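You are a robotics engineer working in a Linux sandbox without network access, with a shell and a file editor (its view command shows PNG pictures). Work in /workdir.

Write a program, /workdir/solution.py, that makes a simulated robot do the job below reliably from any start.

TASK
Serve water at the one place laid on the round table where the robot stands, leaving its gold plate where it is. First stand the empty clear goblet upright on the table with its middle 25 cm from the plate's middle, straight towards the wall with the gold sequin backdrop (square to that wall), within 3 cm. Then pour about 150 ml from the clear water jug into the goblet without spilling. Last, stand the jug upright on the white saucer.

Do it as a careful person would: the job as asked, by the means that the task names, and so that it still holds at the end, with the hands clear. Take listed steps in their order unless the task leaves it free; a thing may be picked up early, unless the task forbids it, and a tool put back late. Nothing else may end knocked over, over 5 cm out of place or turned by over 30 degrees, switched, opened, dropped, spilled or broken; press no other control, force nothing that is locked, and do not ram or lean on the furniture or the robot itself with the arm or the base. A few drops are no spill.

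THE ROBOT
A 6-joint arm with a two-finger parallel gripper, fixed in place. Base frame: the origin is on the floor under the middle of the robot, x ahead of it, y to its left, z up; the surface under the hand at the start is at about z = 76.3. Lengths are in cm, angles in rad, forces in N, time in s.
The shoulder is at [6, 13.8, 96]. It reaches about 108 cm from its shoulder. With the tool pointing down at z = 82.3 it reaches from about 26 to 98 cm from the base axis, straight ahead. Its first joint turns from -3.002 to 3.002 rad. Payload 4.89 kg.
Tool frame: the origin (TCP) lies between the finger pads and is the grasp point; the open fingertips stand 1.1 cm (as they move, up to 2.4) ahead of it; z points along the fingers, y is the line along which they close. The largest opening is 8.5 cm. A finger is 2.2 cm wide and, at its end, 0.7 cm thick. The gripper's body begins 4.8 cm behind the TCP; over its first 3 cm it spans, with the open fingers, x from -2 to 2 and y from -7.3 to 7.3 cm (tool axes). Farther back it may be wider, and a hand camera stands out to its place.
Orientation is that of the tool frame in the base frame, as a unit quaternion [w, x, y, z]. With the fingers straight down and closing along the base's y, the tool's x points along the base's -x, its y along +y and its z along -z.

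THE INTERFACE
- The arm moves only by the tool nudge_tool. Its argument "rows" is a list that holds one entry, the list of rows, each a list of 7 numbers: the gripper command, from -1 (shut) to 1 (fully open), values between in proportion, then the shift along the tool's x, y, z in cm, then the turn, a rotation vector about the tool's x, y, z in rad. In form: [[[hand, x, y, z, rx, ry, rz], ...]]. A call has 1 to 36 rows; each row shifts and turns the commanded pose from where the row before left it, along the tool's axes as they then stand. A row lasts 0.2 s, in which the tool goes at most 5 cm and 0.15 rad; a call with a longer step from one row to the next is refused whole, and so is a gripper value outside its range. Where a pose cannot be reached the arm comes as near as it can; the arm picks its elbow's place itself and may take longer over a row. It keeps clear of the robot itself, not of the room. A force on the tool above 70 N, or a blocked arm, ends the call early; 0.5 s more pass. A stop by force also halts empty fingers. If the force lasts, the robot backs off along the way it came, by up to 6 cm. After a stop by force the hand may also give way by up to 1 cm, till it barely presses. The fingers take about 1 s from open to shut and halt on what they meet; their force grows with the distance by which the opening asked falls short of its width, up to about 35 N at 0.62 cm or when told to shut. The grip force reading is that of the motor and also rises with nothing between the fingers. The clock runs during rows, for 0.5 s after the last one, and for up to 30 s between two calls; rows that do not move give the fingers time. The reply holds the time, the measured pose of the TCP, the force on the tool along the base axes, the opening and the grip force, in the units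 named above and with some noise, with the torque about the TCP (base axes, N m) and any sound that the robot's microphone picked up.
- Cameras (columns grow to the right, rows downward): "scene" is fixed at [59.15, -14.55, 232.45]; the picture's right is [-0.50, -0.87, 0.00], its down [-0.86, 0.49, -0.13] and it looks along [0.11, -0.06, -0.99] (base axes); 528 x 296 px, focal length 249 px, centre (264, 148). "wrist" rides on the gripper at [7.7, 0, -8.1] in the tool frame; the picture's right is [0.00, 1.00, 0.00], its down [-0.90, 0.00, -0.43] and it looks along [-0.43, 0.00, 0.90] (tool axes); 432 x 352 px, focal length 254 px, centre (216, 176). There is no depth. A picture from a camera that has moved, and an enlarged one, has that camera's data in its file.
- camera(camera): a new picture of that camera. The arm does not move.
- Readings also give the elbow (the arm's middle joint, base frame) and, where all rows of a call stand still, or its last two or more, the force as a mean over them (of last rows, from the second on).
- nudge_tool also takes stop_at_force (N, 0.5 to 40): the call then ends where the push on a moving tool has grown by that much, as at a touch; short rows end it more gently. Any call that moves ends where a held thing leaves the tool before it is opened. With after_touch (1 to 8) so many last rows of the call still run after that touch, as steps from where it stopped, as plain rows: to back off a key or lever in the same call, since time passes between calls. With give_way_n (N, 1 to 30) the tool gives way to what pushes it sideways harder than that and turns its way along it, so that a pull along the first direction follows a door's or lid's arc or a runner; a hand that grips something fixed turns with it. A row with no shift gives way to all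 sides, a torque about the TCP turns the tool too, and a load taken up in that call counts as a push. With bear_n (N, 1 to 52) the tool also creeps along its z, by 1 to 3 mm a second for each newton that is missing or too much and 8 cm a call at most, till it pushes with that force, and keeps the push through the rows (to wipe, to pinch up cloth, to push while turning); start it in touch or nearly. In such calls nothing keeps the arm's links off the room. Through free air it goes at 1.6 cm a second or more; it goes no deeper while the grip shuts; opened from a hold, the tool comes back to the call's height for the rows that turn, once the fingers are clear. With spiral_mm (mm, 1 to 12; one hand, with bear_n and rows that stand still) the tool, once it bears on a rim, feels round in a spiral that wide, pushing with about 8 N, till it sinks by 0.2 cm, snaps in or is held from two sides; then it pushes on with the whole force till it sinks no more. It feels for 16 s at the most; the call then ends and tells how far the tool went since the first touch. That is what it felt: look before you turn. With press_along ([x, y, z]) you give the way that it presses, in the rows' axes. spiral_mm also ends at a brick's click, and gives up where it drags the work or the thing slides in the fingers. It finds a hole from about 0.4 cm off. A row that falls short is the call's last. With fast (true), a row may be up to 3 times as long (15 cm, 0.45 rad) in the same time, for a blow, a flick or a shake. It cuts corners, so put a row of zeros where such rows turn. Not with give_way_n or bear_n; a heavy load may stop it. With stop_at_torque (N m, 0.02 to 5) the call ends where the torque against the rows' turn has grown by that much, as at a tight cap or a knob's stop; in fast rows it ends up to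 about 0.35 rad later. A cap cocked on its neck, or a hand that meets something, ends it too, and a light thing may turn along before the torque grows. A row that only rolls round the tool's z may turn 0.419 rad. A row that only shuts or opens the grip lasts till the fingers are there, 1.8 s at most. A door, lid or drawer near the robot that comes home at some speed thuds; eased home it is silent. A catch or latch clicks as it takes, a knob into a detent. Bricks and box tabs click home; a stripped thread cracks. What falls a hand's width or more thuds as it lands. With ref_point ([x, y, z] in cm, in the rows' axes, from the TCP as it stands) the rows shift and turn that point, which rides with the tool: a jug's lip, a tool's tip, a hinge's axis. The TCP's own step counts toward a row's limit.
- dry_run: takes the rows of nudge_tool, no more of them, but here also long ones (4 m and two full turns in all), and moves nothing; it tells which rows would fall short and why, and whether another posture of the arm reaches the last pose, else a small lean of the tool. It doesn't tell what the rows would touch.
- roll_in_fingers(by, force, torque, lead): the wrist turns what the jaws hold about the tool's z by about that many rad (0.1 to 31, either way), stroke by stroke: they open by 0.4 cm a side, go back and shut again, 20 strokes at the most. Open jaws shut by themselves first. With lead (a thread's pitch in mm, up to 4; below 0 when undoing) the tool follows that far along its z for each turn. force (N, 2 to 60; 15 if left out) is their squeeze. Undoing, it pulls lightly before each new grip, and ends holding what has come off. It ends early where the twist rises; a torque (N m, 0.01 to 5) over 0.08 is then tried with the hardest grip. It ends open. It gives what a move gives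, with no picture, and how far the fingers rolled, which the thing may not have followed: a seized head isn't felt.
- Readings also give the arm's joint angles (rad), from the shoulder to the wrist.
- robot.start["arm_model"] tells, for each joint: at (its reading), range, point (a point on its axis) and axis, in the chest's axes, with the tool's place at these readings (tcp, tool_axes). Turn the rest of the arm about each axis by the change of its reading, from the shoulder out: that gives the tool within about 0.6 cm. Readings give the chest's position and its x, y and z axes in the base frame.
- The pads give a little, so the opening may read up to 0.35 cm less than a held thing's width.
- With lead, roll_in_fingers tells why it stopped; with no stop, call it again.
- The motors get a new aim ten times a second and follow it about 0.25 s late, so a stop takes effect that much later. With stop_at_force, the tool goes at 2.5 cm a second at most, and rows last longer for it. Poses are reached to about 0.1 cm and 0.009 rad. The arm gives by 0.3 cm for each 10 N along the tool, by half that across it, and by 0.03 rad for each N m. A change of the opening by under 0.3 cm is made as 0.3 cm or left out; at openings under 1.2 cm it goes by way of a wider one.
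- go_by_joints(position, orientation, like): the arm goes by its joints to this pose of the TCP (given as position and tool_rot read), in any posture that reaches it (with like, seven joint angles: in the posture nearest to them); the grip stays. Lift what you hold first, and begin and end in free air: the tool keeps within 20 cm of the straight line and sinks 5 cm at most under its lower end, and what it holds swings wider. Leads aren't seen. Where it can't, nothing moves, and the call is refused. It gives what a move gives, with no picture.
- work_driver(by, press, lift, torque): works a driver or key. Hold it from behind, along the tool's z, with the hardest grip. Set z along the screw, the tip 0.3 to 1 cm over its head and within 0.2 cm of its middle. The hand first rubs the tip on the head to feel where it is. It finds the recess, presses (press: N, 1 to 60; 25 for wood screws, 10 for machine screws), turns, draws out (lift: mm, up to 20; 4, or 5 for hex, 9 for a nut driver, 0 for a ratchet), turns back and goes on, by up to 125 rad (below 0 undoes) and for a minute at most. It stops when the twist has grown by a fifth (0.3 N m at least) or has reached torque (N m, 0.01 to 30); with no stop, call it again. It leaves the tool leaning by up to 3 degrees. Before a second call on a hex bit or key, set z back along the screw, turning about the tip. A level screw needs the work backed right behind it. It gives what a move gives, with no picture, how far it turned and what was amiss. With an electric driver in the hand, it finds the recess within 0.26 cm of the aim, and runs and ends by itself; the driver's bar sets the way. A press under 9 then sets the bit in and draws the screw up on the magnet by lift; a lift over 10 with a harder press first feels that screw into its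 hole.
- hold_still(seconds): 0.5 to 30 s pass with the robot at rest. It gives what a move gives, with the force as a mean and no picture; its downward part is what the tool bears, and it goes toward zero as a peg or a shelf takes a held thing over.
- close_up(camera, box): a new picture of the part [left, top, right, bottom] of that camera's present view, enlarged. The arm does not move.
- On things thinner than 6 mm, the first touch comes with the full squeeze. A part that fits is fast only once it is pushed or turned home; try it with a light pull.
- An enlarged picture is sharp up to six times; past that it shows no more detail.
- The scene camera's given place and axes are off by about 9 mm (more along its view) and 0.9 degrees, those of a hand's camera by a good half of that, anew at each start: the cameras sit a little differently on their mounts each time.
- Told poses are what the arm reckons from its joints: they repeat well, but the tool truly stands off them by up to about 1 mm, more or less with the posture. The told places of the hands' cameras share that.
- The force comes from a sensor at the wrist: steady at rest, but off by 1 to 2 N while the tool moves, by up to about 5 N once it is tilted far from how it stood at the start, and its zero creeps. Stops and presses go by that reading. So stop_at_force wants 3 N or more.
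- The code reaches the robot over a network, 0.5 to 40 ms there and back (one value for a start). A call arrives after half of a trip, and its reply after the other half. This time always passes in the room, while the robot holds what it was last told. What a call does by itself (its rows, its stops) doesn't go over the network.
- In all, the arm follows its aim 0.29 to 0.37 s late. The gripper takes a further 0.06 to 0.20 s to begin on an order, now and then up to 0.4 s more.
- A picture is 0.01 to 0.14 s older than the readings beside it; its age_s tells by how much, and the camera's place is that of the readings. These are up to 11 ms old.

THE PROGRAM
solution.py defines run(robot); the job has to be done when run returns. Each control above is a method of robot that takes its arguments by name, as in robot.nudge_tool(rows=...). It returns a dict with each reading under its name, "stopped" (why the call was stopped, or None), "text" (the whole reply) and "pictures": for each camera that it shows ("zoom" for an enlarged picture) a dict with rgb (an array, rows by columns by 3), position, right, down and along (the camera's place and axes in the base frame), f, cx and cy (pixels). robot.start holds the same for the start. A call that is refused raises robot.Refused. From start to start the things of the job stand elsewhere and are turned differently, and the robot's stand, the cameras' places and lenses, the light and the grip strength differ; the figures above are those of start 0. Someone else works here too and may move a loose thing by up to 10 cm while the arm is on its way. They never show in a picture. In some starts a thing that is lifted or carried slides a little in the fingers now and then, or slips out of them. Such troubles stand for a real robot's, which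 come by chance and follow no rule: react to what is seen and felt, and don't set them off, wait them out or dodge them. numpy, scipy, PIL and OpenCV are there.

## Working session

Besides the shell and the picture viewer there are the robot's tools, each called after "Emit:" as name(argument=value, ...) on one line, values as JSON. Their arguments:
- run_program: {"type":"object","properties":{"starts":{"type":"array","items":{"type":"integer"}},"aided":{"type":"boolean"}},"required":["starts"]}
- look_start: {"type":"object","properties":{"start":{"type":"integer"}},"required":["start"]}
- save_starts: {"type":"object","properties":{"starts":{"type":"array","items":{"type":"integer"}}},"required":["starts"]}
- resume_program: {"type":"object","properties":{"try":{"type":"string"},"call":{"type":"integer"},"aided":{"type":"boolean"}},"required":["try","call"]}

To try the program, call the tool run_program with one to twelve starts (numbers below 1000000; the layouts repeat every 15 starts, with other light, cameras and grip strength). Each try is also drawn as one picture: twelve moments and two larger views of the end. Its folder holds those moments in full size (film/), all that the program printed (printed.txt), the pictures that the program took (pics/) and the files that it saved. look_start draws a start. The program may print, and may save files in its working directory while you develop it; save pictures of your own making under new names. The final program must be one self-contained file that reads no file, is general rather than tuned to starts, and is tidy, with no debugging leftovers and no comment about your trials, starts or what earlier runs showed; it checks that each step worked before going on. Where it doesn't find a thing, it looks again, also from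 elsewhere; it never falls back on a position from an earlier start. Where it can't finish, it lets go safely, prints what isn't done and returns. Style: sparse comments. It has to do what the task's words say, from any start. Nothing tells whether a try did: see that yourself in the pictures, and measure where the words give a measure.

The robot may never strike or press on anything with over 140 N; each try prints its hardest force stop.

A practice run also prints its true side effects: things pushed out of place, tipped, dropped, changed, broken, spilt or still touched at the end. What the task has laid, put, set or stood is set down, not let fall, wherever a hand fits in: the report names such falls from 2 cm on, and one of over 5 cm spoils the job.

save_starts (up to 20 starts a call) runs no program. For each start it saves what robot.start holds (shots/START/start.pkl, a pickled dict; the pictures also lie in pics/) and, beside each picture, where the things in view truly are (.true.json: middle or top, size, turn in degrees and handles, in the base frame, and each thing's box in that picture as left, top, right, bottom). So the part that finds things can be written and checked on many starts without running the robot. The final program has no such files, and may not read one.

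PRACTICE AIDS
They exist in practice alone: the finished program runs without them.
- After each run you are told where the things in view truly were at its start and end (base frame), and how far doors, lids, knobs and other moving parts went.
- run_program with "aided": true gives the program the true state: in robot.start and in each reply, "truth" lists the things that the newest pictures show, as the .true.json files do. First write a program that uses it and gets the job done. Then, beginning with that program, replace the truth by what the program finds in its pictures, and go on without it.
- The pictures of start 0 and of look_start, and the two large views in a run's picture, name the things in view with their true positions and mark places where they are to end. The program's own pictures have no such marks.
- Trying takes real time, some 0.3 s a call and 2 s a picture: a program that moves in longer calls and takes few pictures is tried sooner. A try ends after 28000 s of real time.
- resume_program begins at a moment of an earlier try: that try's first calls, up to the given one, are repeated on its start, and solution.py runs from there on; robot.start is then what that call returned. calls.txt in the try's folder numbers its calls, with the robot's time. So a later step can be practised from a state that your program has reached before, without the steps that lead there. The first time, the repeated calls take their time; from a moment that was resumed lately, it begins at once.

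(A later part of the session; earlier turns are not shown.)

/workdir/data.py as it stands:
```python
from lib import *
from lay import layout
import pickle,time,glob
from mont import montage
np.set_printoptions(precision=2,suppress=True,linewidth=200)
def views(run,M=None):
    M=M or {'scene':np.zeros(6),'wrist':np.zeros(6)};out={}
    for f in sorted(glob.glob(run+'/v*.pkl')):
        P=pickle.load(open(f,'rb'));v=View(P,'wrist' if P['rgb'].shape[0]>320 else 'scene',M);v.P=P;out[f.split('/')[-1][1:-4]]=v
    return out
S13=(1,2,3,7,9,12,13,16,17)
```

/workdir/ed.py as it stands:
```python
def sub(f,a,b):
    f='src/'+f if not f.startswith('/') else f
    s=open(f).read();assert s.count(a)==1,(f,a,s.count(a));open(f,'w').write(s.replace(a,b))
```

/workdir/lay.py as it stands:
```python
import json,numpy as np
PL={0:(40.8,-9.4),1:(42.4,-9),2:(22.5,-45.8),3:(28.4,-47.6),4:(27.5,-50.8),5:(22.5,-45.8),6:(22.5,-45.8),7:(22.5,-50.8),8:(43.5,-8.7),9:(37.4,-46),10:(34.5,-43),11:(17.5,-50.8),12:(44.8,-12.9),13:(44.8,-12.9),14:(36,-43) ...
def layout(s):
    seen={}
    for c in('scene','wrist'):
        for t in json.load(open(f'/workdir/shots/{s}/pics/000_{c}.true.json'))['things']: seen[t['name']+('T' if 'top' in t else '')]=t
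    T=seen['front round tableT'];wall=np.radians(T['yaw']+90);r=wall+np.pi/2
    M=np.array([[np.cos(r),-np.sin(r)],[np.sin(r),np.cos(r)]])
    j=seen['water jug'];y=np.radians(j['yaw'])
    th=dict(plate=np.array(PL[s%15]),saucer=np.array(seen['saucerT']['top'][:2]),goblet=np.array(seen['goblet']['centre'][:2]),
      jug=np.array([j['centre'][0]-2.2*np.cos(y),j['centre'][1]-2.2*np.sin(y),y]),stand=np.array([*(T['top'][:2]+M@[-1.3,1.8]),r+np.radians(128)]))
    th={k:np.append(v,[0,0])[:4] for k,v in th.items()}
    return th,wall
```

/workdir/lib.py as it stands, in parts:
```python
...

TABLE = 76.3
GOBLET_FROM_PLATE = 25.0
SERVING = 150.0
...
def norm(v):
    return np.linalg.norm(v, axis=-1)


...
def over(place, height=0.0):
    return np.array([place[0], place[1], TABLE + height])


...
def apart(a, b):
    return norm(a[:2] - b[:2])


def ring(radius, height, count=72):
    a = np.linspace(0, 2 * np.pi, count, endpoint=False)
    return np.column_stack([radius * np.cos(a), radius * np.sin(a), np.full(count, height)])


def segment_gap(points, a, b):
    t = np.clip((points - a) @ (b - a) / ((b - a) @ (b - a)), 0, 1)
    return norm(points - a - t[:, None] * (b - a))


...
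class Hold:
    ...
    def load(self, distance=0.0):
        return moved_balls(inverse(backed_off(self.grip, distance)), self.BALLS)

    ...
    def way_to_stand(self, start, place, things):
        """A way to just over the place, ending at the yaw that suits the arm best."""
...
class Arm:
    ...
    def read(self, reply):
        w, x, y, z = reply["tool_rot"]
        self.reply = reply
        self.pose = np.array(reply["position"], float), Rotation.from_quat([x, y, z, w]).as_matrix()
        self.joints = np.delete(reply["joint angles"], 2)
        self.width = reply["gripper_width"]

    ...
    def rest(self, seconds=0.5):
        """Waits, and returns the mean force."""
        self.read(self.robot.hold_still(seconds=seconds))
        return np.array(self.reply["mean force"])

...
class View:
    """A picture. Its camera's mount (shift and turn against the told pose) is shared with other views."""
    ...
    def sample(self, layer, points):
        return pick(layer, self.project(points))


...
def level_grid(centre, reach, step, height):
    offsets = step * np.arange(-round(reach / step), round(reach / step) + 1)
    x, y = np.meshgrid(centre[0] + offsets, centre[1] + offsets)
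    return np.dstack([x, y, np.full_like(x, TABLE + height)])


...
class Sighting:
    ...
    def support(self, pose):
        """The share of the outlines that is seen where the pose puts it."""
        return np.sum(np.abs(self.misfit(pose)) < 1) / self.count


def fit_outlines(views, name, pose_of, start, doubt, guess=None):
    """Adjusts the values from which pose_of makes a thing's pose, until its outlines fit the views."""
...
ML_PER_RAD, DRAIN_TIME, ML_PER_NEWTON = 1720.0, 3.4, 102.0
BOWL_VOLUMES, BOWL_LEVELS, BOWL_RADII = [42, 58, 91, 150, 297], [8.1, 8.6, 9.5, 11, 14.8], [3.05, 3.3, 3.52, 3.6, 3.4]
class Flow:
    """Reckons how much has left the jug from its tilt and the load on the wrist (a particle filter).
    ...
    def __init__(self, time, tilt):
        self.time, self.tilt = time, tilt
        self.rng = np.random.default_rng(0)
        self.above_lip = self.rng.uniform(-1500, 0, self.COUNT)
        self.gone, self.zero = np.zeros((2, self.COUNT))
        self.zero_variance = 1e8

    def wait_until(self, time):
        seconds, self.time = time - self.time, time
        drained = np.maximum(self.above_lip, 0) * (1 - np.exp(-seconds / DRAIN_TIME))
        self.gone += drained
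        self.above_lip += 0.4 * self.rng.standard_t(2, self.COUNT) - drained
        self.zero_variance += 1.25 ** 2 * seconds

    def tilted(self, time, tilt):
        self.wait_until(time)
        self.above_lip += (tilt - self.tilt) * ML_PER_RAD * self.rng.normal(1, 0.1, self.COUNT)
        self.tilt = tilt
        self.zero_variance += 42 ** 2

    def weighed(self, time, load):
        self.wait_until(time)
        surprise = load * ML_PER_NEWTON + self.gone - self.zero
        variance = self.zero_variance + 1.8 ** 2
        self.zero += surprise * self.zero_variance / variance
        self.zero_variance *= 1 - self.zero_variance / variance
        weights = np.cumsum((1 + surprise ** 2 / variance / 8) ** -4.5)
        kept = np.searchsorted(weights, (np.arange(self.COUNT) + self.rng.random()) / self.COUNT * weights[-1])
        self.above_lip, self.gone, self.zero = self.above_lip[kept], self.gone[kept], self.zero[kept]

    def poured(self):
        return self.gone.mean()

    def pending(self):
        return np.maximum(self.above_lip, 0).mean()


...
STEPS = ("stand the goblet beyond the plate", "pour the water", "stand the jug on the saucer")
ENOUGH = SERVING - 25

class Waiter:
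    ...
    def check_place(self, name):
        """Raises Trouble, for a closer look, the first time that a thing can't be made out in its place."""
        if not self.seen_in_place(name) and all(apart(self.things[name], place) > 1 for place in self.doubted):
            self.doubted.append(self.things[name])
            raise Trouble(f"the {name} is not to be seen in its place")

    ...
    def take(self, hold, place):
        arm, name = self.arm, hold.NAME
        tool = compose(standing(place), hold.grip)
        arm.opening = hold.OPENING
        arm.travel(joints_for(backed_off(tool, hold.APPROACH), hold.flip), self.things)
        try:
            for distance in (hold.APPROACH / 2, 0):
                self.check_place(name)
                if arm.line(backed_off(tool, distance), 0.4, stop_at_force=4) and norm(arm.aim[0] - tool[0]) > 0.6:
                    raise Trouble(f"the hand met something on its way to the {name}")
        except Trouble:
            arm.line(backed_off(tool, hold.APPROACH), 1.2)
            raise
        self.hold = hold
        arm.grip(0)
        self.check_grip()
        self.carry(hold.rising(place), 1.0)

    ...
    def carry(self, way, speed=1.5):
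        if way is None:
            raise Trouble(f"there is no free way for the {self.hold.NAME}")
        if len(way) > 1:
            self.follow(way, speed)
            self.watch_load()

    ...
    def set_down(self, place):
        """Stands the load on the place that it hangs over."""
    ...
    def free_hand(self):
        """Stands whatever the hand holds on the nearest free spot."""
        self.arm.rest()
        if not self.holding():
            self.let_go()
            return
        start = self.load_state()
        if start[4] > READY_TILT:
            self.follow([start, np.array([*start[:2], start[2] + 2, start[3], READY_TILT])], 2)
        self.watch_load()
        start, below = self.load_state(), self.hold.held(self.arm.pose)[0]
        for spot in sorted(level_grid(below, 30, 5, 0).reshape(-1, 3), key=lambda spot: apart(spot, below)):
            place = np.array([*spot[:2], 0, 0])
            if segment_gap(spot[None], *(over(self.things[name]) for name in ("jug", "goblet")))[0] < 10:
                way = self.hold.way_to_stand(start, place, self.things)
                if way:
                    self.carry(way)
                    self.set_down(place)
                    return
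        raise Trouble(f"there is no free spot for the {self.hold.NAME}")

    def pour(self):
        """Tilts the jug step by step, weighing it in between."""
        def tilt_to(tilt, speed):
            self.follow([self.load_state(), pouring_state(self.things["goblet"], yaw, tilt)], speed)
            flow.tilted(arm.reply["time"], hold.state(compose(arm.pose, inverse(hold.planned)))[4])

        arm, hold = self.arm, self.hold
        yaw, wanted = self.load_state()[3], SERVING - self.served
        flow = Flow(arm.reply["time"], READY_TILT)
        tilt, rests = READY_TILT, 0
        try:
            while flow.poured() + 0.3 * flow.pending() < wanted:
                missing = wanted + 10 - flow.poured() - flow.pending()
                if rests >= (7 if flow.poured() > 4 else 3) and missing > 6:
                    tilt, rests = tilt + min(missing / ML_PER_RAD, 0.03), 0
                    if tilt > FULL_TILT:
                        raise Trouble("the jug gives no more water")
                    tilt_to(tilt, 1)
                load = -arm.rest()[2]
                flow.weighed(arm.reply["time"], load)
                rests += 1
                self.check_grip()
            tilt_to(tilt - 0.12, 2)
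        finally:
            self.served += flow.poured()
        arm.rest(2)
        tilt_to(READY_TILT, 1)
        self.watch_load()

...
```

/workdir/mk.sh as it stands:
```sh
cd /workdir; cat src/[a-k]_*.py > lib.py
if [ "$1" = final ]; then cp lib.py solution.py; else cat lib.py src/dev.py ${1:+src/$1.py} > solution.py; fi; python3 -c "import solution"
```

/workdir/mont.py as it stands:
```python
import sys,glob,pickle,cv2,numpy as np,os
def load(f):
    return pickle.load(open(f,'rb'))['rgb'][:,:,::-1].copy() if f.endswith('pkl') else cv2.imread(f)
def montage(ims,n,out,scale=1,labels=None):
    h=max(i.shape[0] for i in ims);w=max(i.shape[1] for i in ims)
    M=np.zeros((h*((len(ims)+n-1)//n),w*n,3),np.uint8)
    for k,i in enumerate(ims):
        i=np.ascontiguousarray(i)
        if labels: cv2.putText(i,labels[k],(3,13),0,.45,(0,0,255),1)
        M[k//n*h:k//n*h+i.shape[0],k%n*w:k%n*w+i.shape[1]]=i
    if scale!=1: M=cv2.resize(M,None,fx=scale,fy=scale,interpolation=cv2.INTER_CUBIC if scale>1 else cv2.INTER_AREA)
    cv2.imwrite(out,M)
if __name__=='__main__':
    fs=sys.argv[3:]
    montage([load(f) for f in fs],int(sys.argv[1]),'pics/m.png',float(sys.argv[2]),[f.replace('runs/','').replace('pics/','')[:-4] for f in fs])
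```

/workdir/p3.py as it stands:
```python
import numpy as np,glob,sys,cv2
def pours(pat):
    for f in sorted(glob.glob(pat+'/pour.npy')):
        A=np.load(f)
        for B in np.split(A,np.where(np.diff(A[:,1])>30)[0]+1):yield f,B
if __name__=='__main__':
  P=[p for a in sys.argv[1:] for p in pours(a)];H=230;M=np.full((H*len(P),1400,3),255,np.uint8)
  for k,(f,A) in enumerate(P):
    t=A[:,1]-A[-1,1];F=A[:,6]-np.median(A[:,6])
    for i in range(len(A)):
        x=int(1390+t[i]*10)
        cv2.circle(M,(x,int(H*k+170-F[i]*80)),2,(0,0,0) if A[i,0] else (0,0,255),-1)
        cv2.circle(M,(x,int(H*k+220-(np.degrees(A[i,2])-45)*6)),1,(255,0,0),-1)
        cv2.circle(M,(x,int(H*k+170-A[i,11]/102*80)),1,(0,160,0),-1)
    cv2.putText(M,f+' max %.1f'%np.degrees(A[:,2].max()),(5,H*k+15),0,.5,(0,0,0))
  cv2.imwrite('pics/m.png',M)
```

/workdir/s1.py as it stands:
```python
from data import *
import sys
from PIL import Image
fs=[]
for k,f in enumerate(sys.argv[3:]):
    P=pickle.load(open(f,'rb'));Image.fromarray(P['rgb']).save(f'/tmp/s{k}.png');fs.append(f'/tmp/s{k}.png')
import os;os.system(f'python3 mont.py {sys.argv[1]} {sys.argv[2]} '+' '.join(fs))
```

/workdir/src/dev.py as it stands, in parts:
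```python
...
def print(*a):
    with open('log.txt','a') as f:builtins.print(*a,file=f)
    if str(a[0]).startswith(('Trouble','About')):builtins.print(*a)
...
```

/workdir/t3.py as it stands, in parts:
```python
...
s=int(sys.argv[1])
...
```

View /workdir/pics/m.png

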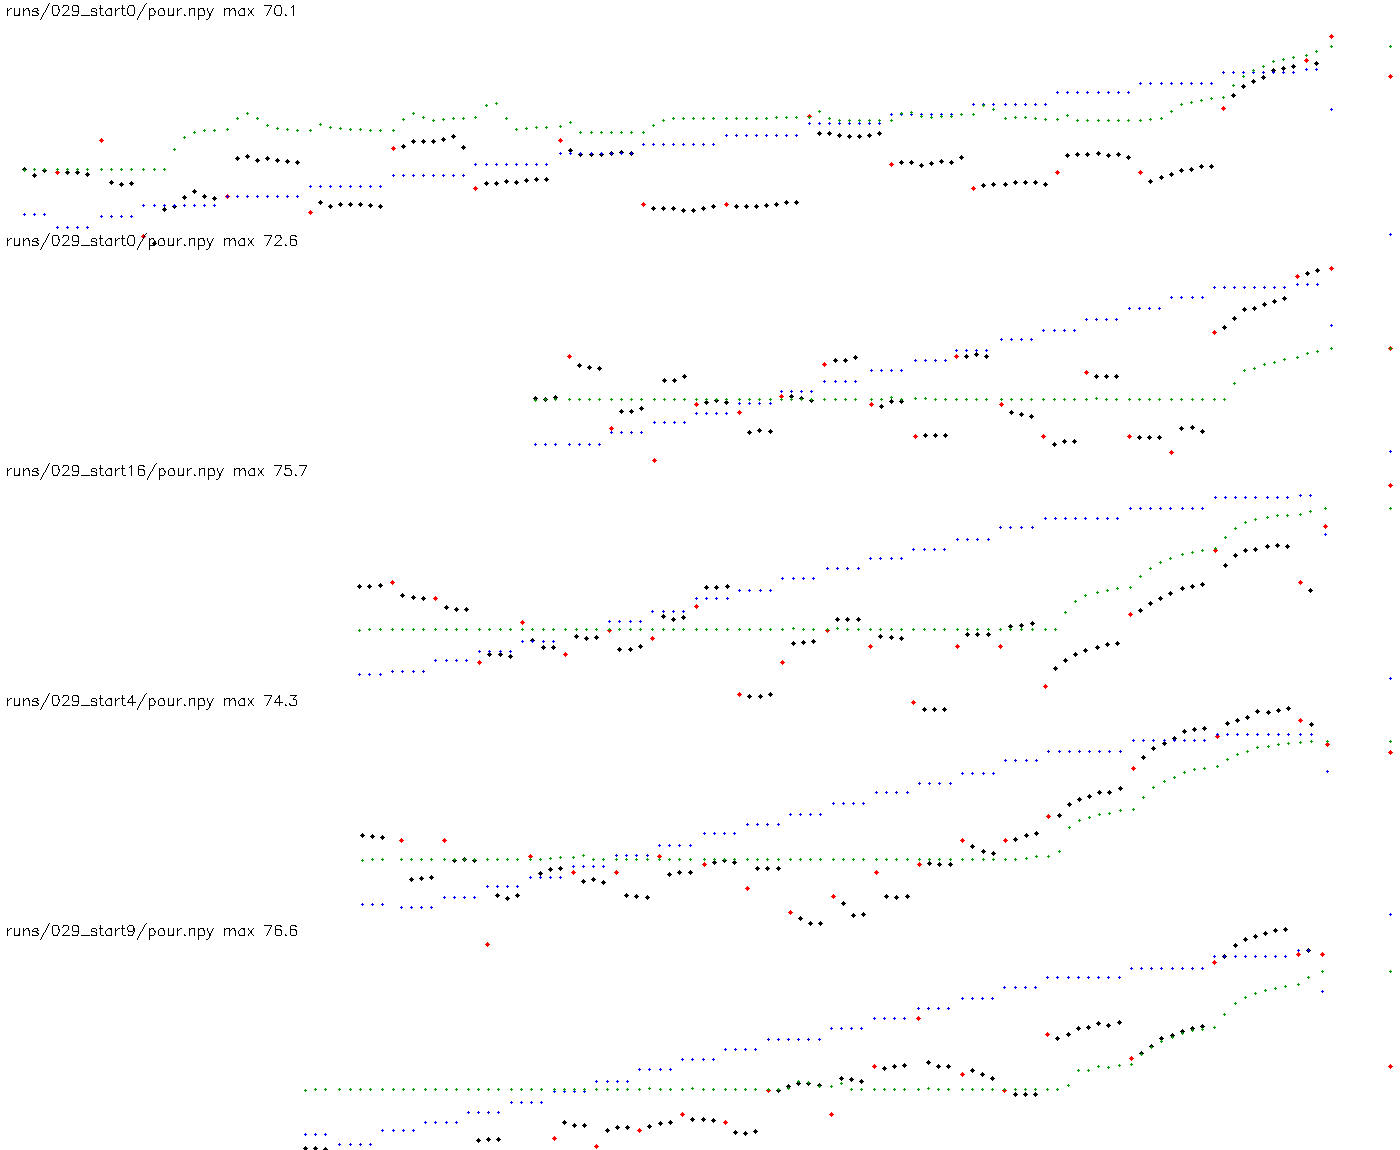

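```bash
cd /workdir && cat > p4.py <<'E'
from data import *
from p3 import pours
P=[p for a in('runs/02[5-9]*',) for p in pours(a)]
f,A=[p for p in P if '029_start0' in p[0]][0]
print(A[10:22,:11])
D=[]
for f,A in P:
    if A.shape[1]<13:continue
    top=A[:,2].max()
    for i in range(2,len(A)):
        if A[i,0] and A[i-1,0] and A[i,2]<top-.13:D.append([*(A[i,4:10]-A[i-1,4:10]),A[i-2,0],A[i,1]-A[i-1,1]])
D=np.array(D);print(len(D),D.std(0),np.median(np.abs(D),0)*1.48*102,D[:,7].mean())
print(D[np.abs(D[:,:3]).max(1)>.095])
print(D[D[:,6]==0].mean(0)*102,D[D[:,6]==1].mean(0)*102)
# reading at the end of the move against the first rest
E=np.array([A[i,4:7]-A[i-1,4:7] for f,A in P if A.shape[1]>12 for i in range(1,len(A)) if A[i,0] and not A[i-1,0] and A[i,2]<A[:,2].max()-.13]);print(E.mean(0),E.std(0))
E
python3 p4.py; cat p2.py
```

```text
[[  1.   174.6    0.8    0.86   0.08  -4.17 -12.94  -0.45   0.25   0.29   1.48]
 [  0.   175.8    0.83   0.89   0.    -4.   -13.6   -0.19   0.09   0.42   1.48]
 [  1.   176.9    0.83   0.89   0.15  -4.22 -13.69  -0.22   0.14   0.38   1.51]
 [  1.   177.9    0.83   0.89   0.48  -4.44 -13.26  -0.13   0.12   0.44   1.51]
 [  1.   178.9    0.83   0.89   0.52  -4.46 -13.23  -0.14   0.15   0.42   1.51]
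 [  1.   179.9    0.83   0.89   0.57  -4.41 -13.12  -0.13   0.14   0.43   1.51]
 [  1.   180.9    0.83   0.89   0.55  -4.33 -13.04  -0.11   0.15   0.43   1.51]
 [  1.   181.9    0.83   0.89   0.59  -4.22 -13.1   -0.17   0.14   0.36   1.51]
 [  1.   182.9    0.83   0.89   0.62  -3.93 -13.13  -0.16   0.16   0.38   1.51]
 [  0.   184.2    0.85   0.92  -0.2   -4.   -13.1   -0.13   0.13   0.42   1.51]
 [  1.   185.2    0.85   0.92  -0.22  -3.91 -12.63  -0.1    0.11   0.42   1.51]
 [  1.   186.2    0.85   0.92  -0.22  -3.88 -12.6   -0.09   0.15   0.4    1.51]]
554 [0.04 0.04 0.04 0.03 0.02 0.03 0.5  0.04] [  3.02   3.02   3.02   2.26   1.51   3.02 150.96 150.96] 1.0176895306859204
[[-0.55 -0.24 -0.07  0.01 -0.04  0.03  0.    1.  ]
 [ 0.1  -0.05 -0.19 -0.02  0.01 -0.01  0.    1.  ]
 [ 0.12 -0.02 -0.14  0.01  0.02  0.    0.    1.  ]
 [ 0.07 -0.11 -0.13 -0.02 -0.02  0.    0.    1.1 ]
 [ 0.04 -0.02  0.1  -0.02  0.    0.02  0.    1.  ]
 [-0.08  0.06  0.2  -0.03  0.02 -0.02  0.    1.  ]
 [ 0.01 -0.23 -0.07  0.03  0.    0.    0.    1.  ]
 [ 0.33 -0.22  0.43  0.09 -0.02  0.06  0.    1.  ]
 [ 0.05  0.05  0.11  0.01 -0.01  0.01  1.    1.  ]
 [ 0.04  0.11 -0.06 -0.06 -0.01 -0.07  1.    1.  ]
 [ 0.03  0.29 -0.03  0.01  0.02  0.02  1.    1.  ]
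 [ 0.03 -0.14 -0.05  0.02  0.01  0.    0.    1.  ]
 [ 0.05  0.16  0.06  0.    0.   -0.01  0.    1.  ]
 [ 0.07 -0.15  0.04  0.04  0.05  0.    1.    1.  ]
 [-0.04  0.06 -0.14 -0.05 -0.05  0.01  1.    1.  ]
 [-0.17 -0.02  0.03  0.02 -0.02  0.05  1.    1.  ]
 [-0.46 -0.08 -0.04  0.01 -0.05 -0.01  0.    1.  ]
 [-0.14  0.26 -0.06  0.    0.   -0.01  0.    1.  ]
 [-0.01 -0.03 -0.14  0.01  0.01  0.01  0.    1.  ]
 [-0.22 -0.2   0.04 -0.03 -0.01  0.04  0.    1.  ]]
[ -0.23  -0.2   -0.12   0.08   0.08   0.07   0.   104.04] [  0.01   0.13   0.13  -0.27  -0.1    0.04 102.   103.62]
[ 0.03 -0.   -0.  ] [0.19 0.18 0.18]
import numpy as np,glob,sys
from scipy.optimize import least_squares,minimize
np.set_printoptions(precision=3,suppress=True,linewidth=200)
fs=[f for g in sys.argv[1:] for f in sorted(glob.glob(g+'/pour.npy'))];D=[np.load(f) for f in fs]
def sim(A,onset,s,k,n,lag=.7):
    # tilt reached lag s before the end of a move call
    T=[A[0,1]];TH=[A[0,2]]
    for i in range(1,len(A)):
        if A[i,0]==0:T+=[A[i-1,1]+.35,A[i,1]-.15];TH+=[A[i-1,2],A[i,2]]
        T.append(A[i,1]);TH.append(A[i,2])
    t=np.arange(T[0],T[-1],.05);th=np.degrees(np.interp(t,T,TH));P=np.zeros(len(t));p=0
    for i in np.nonzero(th>onset)[0]:
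        e=s*(th[i]-onset)-p
        if e>0:p+=.05*k*(e/50)**n
        P[i]=p
    P=np.maximum.accumulate(P)
    return np.interp(A[:,1]-.4,t,P)
def chol(A,sn=2.,so=30,sc=1.2):
    g=np.cumsum(A[:,0]==0);m=A[:,0]==1;g=g[m];t=A[m,1]-A[0,1];th=A[m,2]-1
    C=sn**2*np.eye(m.sum())+so**2*(g[:,None]==g)+sc**2*np.minimum(t[:,None],t)+1e6+100**2*np.outer(th,th)
    return np.linalg.inv(np.linalg.cholesky(C)),m
W=[chol(A) for A in D]
def res(x,W=W):
    return np.concatenate([L@((A[:,6]-A[0,6])*102-sim(A,o,*x[:3]))[m] for A,(L,m),o in zip(D,W,x[3:])])
x0=np.r_[33,10,1.5,[np.degrees(A[:,2].max())-4.2 for A in D]]
r=least_squares(res,x0,diff_step=1e-4);sd=np.sqrt(np.diag(np.linalg.inv(r.jac.T@r.jac)))
print(r.x,sd,np.mean(r.fun**2))
for f,A,o in zip(fs,D,r.x[3:]):print(f,round(o,1),sim(A,o,*r.x[:3])[-1].round(),A[:30,6].mean().round(1))
def nll(p):
    W=[chol(A,*np.exp(p)) for A in D];return .5*np.sum(res(r.x,W)**2)-sum(np.log(np.diag(L)).sum() for L,m in W)
print(np.exp(minimize(nll,np.log([2,30,1.2]),method='Nelder-Mead',options=dict(xatol=.02,fatol=.05)).x))
```

```bash
cd /workdir && python3 - <<'E'
from ed import sub
sub('i_water.py','''        self.gone, self.zero = np.zeros((2, self.COUNT))
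        self.zero_variance = 1e8
''','''        self.gone, self.zero = np.zeros((2, self.COUNT))
        self.weights = np.ones(self.COUNT)
        self.force, self.zero_variance = np.zeros(3), 1e8
''')
sub('i_water.py','''    def weighed(self, time, load):
        self.wait_until(time)
        surprise = load * ML_PER_NEWTON + self.gone - self.zero
''','''    def weighed(self, time, force):
        self.wait_until(time)
        jolt, self.force = ML_PER_NEWTON * apart(force, self.force), force
        self.zero_variance += max(jolt - 6, 0) ** 2
        surprise = self.gone - ML_PER_NEWTON * force[2] - self.zero
''')
sub('i_water.py','''        weights = np.cumsum((1 + surprise ** 2 / variance / 8) ** -4.5)
        kept = np.searchsorted(weights, (np.arange(self.COUNT) + self.rng.random()) / self.COUNT * weights[-1])
        self.above_lip, self.gone, self.zero = self.above_lip[kept], self.gone[kept], self.zero[kept]

    def poured(self):
        return self.gone.mean()

    def pending(self):
        return np.maximum(self.above_lip, 0).mean()
''','''        weights = self.weights * (1 + surprise ** 2 / variance / 8) ** -4.5
        weights /= weights.mean()
        shares = weights + 6  # unlikely guesses die out slowly, so that later readings can revive them
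        kept = np.searchsorted(np.cumsum(shares), (np.arange(self.COUNT) + self.rng.random()) * shares.mean())
        self.above_lip, self.gone, self.zero = self.above_lip[kept], self.gone[kept], self.zero[kept]
        self.weights = (weights / shares)[kept]

    def poured(self):
        return np.average(self.gone, weights=self.weights)

    def pending(self):
        return np.average(np.maximum(self.above_lip, 0), weights=self.weights)
''')
sub('j_job.py','''                load = -arm.rest()[2]
                flow.weighed(arm.reply["time"], load)
''','''                force = arm.rest()
                flow.weighed(arm.reply["time"], force)
''')
E
sh mk.sh; cat > p5.py <<'E'
from data import *
import lib,sys,re
from p3 import pours
for f,A in [p for a in sys.argv[1:] for p in pours(a)]:
    if A.shape[1]<13:continue
    fl=Flow(A[0,1]-1,A[0,2]);mx=0
    for r in A:
        if r[0]:fl.weighed(r[1],r[4:7])
        else:fl.tilted(r[1],r[2])
        if r[2]<A[:,2].max()-.13 and r[1]<A[-3,1]:mx=max(mx,fl.poured())
    v=re.findall(r'volume (\w+)',open(f.replace('pour.npy','log.txt')).read())
    print(f[5:-9],'old %.0f new %.0f early %.0f'%(A[-1,11],fl.poured(),mx),v,'tilt %.1f F %.1f'%(np.degrees(A[:,3].max()),A[:40,6].mean()))
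E
python3 p5.py 'runs/02[5-9]*'
```

```text
027_start15 old 153 new 152 early 2 ['136', '140'] tilt 77.6 F -15.6
027_start22 old 155 new 155 early 1 ['150'] tilt 78.8 F -13.8
028_start15 old 151 new 151 early 2 ['166', '160'] tilt 77.4 F -15.5
028_start17 old 153 new 152 early 1 ['144', '156'] tilt 78.8 F -15.9
028_start18 old 152 new 151 early 2 ['162', '170'] tilt 78.4 F -13.4
028_start19 old 156 new 157 early 2 ['154', '140'] tilt 76.9 F -16.9
028_start20 old 156 new 156 early 1 ['152', '156', '160'] tilt 80.6 F -12.7
028_start21 old 154 new 151 early 2 ['146', '156'] tilt 79.4 F -14.0
028_start23 old 158 new 158 early 4 ['166', '158'] tilt 75.2 F -15.6
028_start24 old 155 new 155 early 1 ['160', '158'] tilt 75.6 F -13.6
028_start28 old 152 new 137 early 10 ['144', '146'] tilt 78.2 F -14.4
028_start29 old 156 new 156 early 1 ['146', '138'] tilt 76.0 F -12.6
028_start4 old 154 new 154 early 2 ['154', '152'] tilt 78.5 F -12.3
029_start0 old 157 new 93 early 45 ['86', '86', '152', '144'] tilt 73.6 F -12.9
029_start0 old 66 new 65 early 4 ['86', '86', '152', '144'] tilt 73.8 F -11.8
029_start16 old 155 new 154 early 4 ['164', '152'] tilt 77.1 F -14.5
029_start4 old 152 new 151 early 6 ['138', '142'] tilt 76.5 F -12.3
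029_start9 old 151 new 151 early 10 ['120', '130'] tilt 79.2 F -12.9
```

```bash
cd /workdir && python3 - <<'E'
from data import *
A=np.load('runs/029_start9/pour.npy')
for r in A[-33:]:print(int(r[0]),round(r[1],1),np.degrees(r[2]).round(2),r[4:7],r[10],r[11:].round())
E
python3 s1.py 4 1 runs/029_start9/v*water* runs/029_start16/v*water*  runs/029_start0/v*water*
```

```text
1 230.6 68.62 [  2.23   0.6  -12.05] 1.44 [0. 0.]
0 231.8 70.49 [  1.9   0.6 -12.2] 1.44 [0. 2.]
1 232.9 70.49 [  1.85   0.66 -12.26] 1.44 [1. 1.]
1 233.9 70.49 [  1.84   0.63 -12.26] 1.44 [0. 0.]
1 234.9 70.49 [  1.83   0.65 -12.25] 1.44 [0. 0.]
0 236.1 72.08 [  2.1   0.6 -11.5] 1.44 [0. 3.]
1 237.1 72.08 [  1.98   0.8  -11.56] 1.44 [1. 3.]
1 238.2 72.08 [  1.96   0.77 -11.5 ] 1.44 [6. 6.]
1 239.2 72.08 [  1.98   0.78 -11.43] 1.44 [24. 15.]
1 240.2 72.08 [  1.94   0.78 -11.42] 1.44 [25. 10.]
1 241.2 72.08 [  1.96   0.75 -11.37] 1.44 [30.  8.]
1 242.2 72.08 [  2.01   0.78 -11.39] 1.44 [29.  6.]
1 243.3 72.08 [  2.01   0.8  -11.35] 1.44 [31.  4.]
0 244.5 73.62 [  2.1   1.3 -11.8] 1.44 [33. 49.]
1 245.5 73.62 [  1.97   1.2  -11.74] 1.44 [45. 37.]
1 246.5 73.62 [  1.96   1.19 -11.66] 1.44 [54. 27.]
1 247.5 73.62 [  1.98   1.21 -11.56] 1.44 [62. 21.]
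1 248.6 73.62 [  1.96   1.23 -11.52] 1.44 [67. 15.]
1 249.6 73.62 [  2.     1.24 -11.47] 1.44 [72. 11.]
1 250.6 73.62 [  1.97   1.27 -11.43] 1.44 [75.  9.]
1 251.6 73.62 [  1.97   1.25 -11.41] 1.44 [78.  6.]
0 252.8 75.59 [  2.5   1.1 -10.6] 1.44 [80. 64.]
1 253.8 75.59 [  2.3    1.18 -10.53] 1.44 [96. 48.]
1 254.9 75.59 [  2.28   1.22 -10.39] 1.44 [110.  35.]
1 255.9 75.59 [  2.28   1.25 -10.32] 1.44 [118.  26.]
1 256.9 75.59 [  2.28   1.23 -10.28] 1.44 [123.  18.]
1 257.9 75.59 [  2.28   1.21 -10.24] 1.44 [127.  13.]
1 258.9 75.59 [  2.3   1.2 -10.2] 1.44 [130.  10.]
1 259.9 75.59 [  2.28   1.18 -10.19] 1.44 [132.   7.]
0 261.2 76.55 [  2.1   1.1 -10.5] 1.44 [134.  34.]
1 262.2 76.55 [  2.05   1.21 -10.46] 1.44 [143.  25.]
0 263.6 69.76 [  2.4   0.7 -10.5] 1.44 [151.   0.]
0 270.4 42.98 [  2.9   0.2 -11.9] 1.44 [151.   0.]
```

View /workdir/pics/m.png

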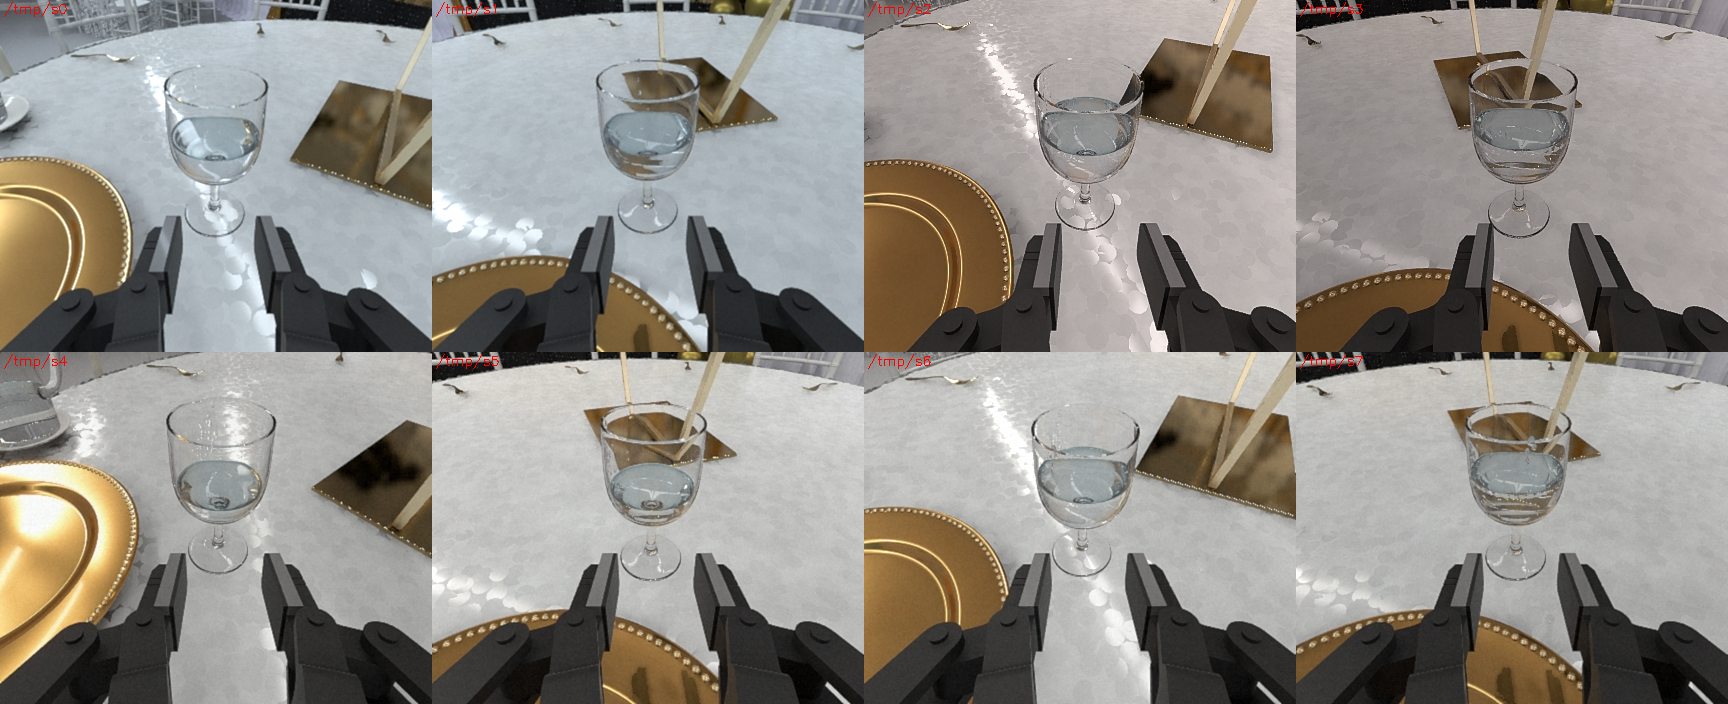

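```bash
cd /workdir && cat > l3.py <<'E'
from data import *
import sys
def vol(view, base):
    def contrast(volume):
        level, radius = (np.interp(volume, BOWL_VOLUMES, table) for table in (BOWL_LEVELS, BOWL_RADII))
        rings = view.sample(blue, base + [ring(share * radius, level) for share in np.linspace(0.75, 1.25, 6)])
        return np.nan_to_num(rings[:3].mean() - rings[3:].mean())
    def sharp(volume):
        level, radius = (np.interp(volume, BOWL_VOLUMES, table) for table in (BOWL_LEVELS, BOWL_RADII))
        rings = view.sample(blue, base + [ring(share * radius, level) for share in np.linspace(0.88, 1.12, 6)])
        return np.nan_to_num(rings[:3].mean() - rings[3:].mean())
    blue = np.clip(-view.warmth, 0, 0.04)
    return [max(range(BOWL_VOLUMES[0], BOWL_VOLUMES[-1], 1), key=k) for k in(contrast,sharp)]
for r in sorted(glob.glob(sys.argv[1])):
    out=[]
    for f in sorted(glob.glob(r+'/v*water*.pkl')):
        P=pickle.load(open(f,'rb'));v=View(P,'wrist',P['mounts']);g=P['things']['goblet']
        x,(s,)=fit_outlines([v],'goblet',lambda x:(x,np.eye(3)),over(g),np.full(3,.3))
        out.append(f'{vol(v,over(g))} {vol(v,x)} {x-over(g)} {s.support((x,np.eye(3))):.1f} |')
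    if out:print(r[5:],np.load(r+'/pour.npy')[-1,11].round(),*out)
E
python3 l3.py 'runs/02[789]*'
```

```text
027_start15 153.0 [136, 136] [136, 136] [ 0.05  0.02 -0.05] 0.9 | [139, 139] [139, 139] [ 0.03 -0.   -0.01] 0.7 |
027_start22 155.0 [151, 152] [150, 151] [0.02 0.   0.01] 0.8 |
028_start15 151.0 [167, 164] [167, 164] [-0.02 -0.03  0.01] 0.7 | [160, 162] [153, 153] [-0.05  0.02  0.25] 0.6 |
028_start17 153.0 [144, 145] [143, 144] [ 0.02 -0.02  0.01] 0.6 | [157, 156] [158, 156] [ 0.02 -0.06 -0.01] 0.7 |
028_start18 152.0 [161, 163] [159, 161] [ 0.04 -0.01  0.02] 0.5 | [169, 168] [172, 170] [ 0.02 -0.13 -0.03] 0.9 |
028_start19 156.0 [154, 150] [156, 153] [ 0.2   0.01 -0.16] 0.6 | [140, 141] [142, 143] [-0.02  0.06  0.01] 0.6 |
028_start20 156.0 [153, 153] [152, 151] [-0.02  0.01  0.05] 0.6 | [155, 154] [158, 157] [-0.01  0.   -0.06] 0.6 | [161, 160] [160, 159] [-0.04  0.    0.04] 0.7 |
028_start21 154.0 [146, 146] [145, 146] [ 0.01 -0.02 -0.01] 0.7 | [155, 153] [157, 154] [-0.03  0.04 -0.02] 0.7 |
028_start23 158.0 [165, 163] [165, 163] [ 0.01  0.01 -0.  ] 0.7 | [159, 159] [167, 168] [ 0.14 -0.06 -0.3 ] 0.5 |
028_start24 155.0 [161, 156] [159, 155] [0.05 0.01 0.01] 0.7 | [158, 157] [160, 158] [-0.01 -0.02 -0.04] 0.8 |
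028_start28 152.0 [143, 142] [146, 145] [-0.05  0.02 -0.06] 0.6 | [146, 145] [149, 147] [ 0.02  0.01 -0.07] 0.8 |
028_start29 156.0 [146, 145] [148, 147] [ 0.07  0.04 -0.09] 0.7 | [139, 139] [139, 140] [-0.03  0.05  0.03] 0.7 |
028_start4 154.0 [154, 153] [162, 160] [ 0.16 -0.05 -0.24] 0.6 | [151, 152] [152, 152] [ 0.03 -0.03 -0.04] 0.8 |
029_start0 66.0 [85, 85] [87, 87] [-0.02 -0.03 -0.02] 0.8 | [87, 86] [88, 87] [-0.06  0.05  0.01] 0.6 | [152, 150] [153, 151] [-0.06 -0.06  0.  ] 0.7 | [143, 144] [145, 145] [-0.09  0.05  0.02] 0.6 |
029_start16 155.0 [165, 162] [165, 163] [-0.16  0.04  0.07] 0.7 | [151, 154] [150, 154] [-0.15  0.1   0.14] 0.6 |
029_start4 152.0 [138, 139] [139, 140] [ 0.01  0.01 -0.03] 0.8 | [142, 141] [148, 147] [ 0.11 -0.   -0.19] 0.7 |
029_start9 151.0 [120, 124] [118, 124] [0.   0.04 0.01] 0.7 | [129, 130] [128, 129] [-0.02  0.07  0.08] 0.6 |
```

```bash
cd /workdir && grep -A1 "not seen" runs/02[89]*/log.txt | grep watch | sed -E 's/ +/ /g' | cut -c1-210; python3 s1.py 3 1 $(grep -A1 "not seen" runs/02[89]*/log.txt | grep watch | sed -E 's/log.txt-\[([0-9]+) .*/ \1/' | awk '{printf("%sv%03d_scene_watch_load-jug.pkl ",$1,$2)}') runs/028_start19/v073* runs/028_start21/v073* runs/028_start4/v073* runs/029_start16/v107* runs/028_start18/v068*
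```

```text
runs/028_start19/log.txt-[73 t=112] watch_load jug w 1.51 F [-0.01, -0.62, -16.83] slide [ 0.25 -0. -0.17] [-0.6 0.4] tilt 46.1 roll 0.0 ERR [-0.25 -0.12 -0.15] tilt 46 46 yaw 3
runs/028_start19/log.txt-[170 t=216] watch_load jug w 1.43 F [-0.08, -1.05, -14.98] slide [ 0.25 -0. -0.17] [-0.6 0.4] tilt 46.3 roll 0.1 ERR [-0.2 -0.13 -0.23] tilt 46 46 yaw 4
runs/028_start20/log.txt-[74 t=114] watch_load jug w 1.44 F [-0.96, 0.4, -12.8] slide [0.19 0.2 0.05] [-3.7 2.8] tilt 45.8 roll 0.3 ERR [-0.1 0.14 -0.06] tilt 46 45 yaw 1
runs/029_start4/log.txt-[97 t=149] watch_load jug w 1.52 F [-0.63, -0.77, -13.02] slide [ 0.14 -0. -0.18] [-2.6 4. ] tilt 44.9 roll 0.3 ERR [ 0. 0.26 -0.12] tilt 45 45 yaw 4
runs/029_start4/log.txt-[200 t=264] watch_load jug w 1.44 F [1.07, 0.84, -10.63] slide [0.28 0.01 0.17] [-3.1 2.2] tilt 46.5 roll 0.5 ERR [-0.15 0.07 -0.09] tilt 46 45 yaw 2
runs/029_start4/log.txt-[204 t=270] watch_load jug w 1.44 F [1.11, 0.14, -11.17] slide [0.28 0.01 0.17] [-3.7 2.3] tilt 41.5 roll 0.2 ERR [-0.19 -0.03 -0. ] tilt 42 40 yaw 2
```

View /workdir/pics/m.png

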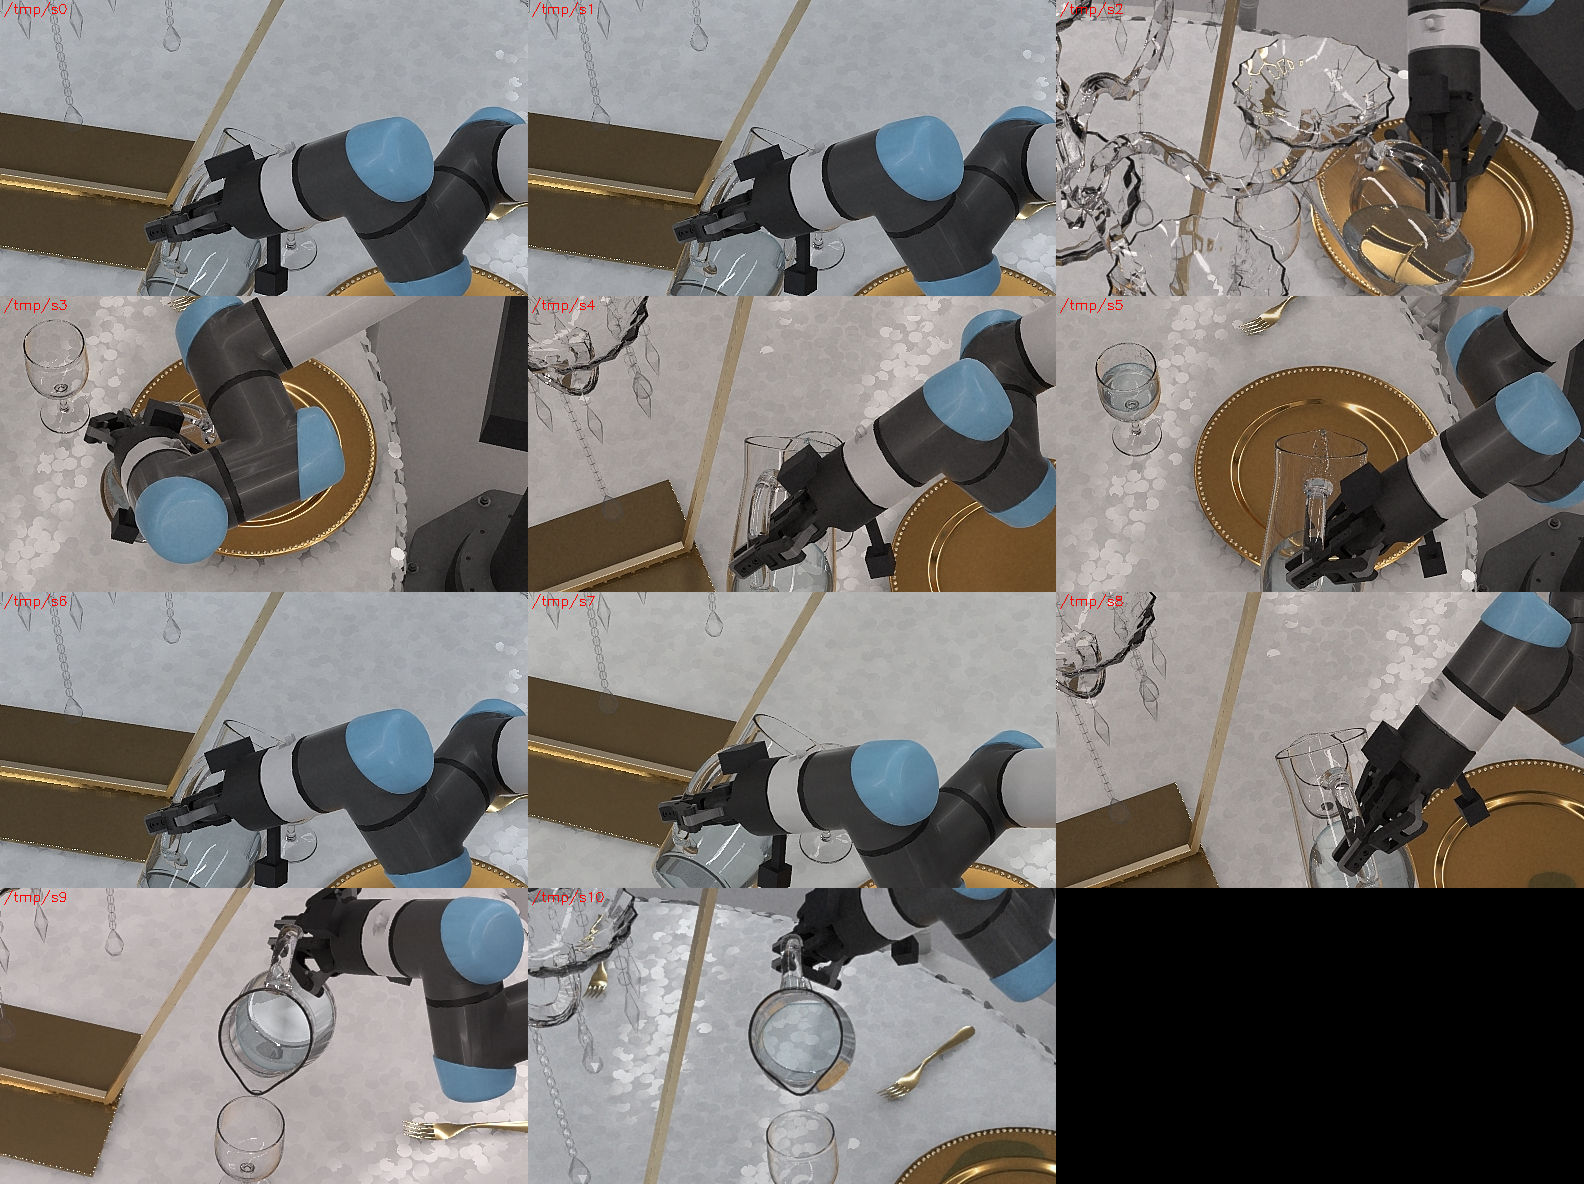

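```bash
cd /workdir && python3 - <<'E'
from ed import sub
sub('i_water.py','np.linspace(0.75, 1.25, 6)','np.linspace(0.85, 1.15, 6)')
sub('j_job.py','ENOUGH = SERVING - 25','ENOUGH = SERVING - 20')
sub('j_job.py','''            for distance in (hold.APPROACH / 2, 0):
                self.check_place(name)
''','''            for check, distance in ((self.check_place, hold.APPROACH / 2), (self.seen_in_place, 0)):
                check(name)
''')
sub('j_job.py','''        for spot in sorted(level_grid(below, 30, 5, 0).reshape(-1, 3), key=lambda spot: apart(spot, below)):
            place = np.array([*spot[:2], 0, 0])
            if segment_gap(spot[None], *(over(self.things[name]) for name in ("jug", "goblet")))[0] < 10:
                way = self.hold.way_to_stand(start, place, self.things)
                if way:
                    self.carry(way)
                    self.set_down(place)
                    return
''','''        spots = level_grid(below, 40, 4, 0).reshape(-1, 3)
        jug, goblet, middle = (over(self.things[name]) for name in ("jug", "goblet", "stand"))
        spots = spots[(segment_gap(spots, jug, goblet) < 10) & (norm(spots - middle) < TABLE_RADIUS - 15)]
        for spot in sorted(spots, key=lambda spot: apart(spot, below)):
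            place = np.array([*spot[:2], 0, 0])
            way = self.hold.way_to_stand(start, place, self.things)
            if way:
                self.carry(way)
                self.set_down(place)
                return
''')
sub('a_core.py','TABLE = 76.3\n','TABLE, TABLE_RADIUS = 76.3, 75.0\n')
E
sh mk.sh; python3 -m pyflakes lib.py 2>&1 | head
```

```text
python3.13: No module named pyflakes
```

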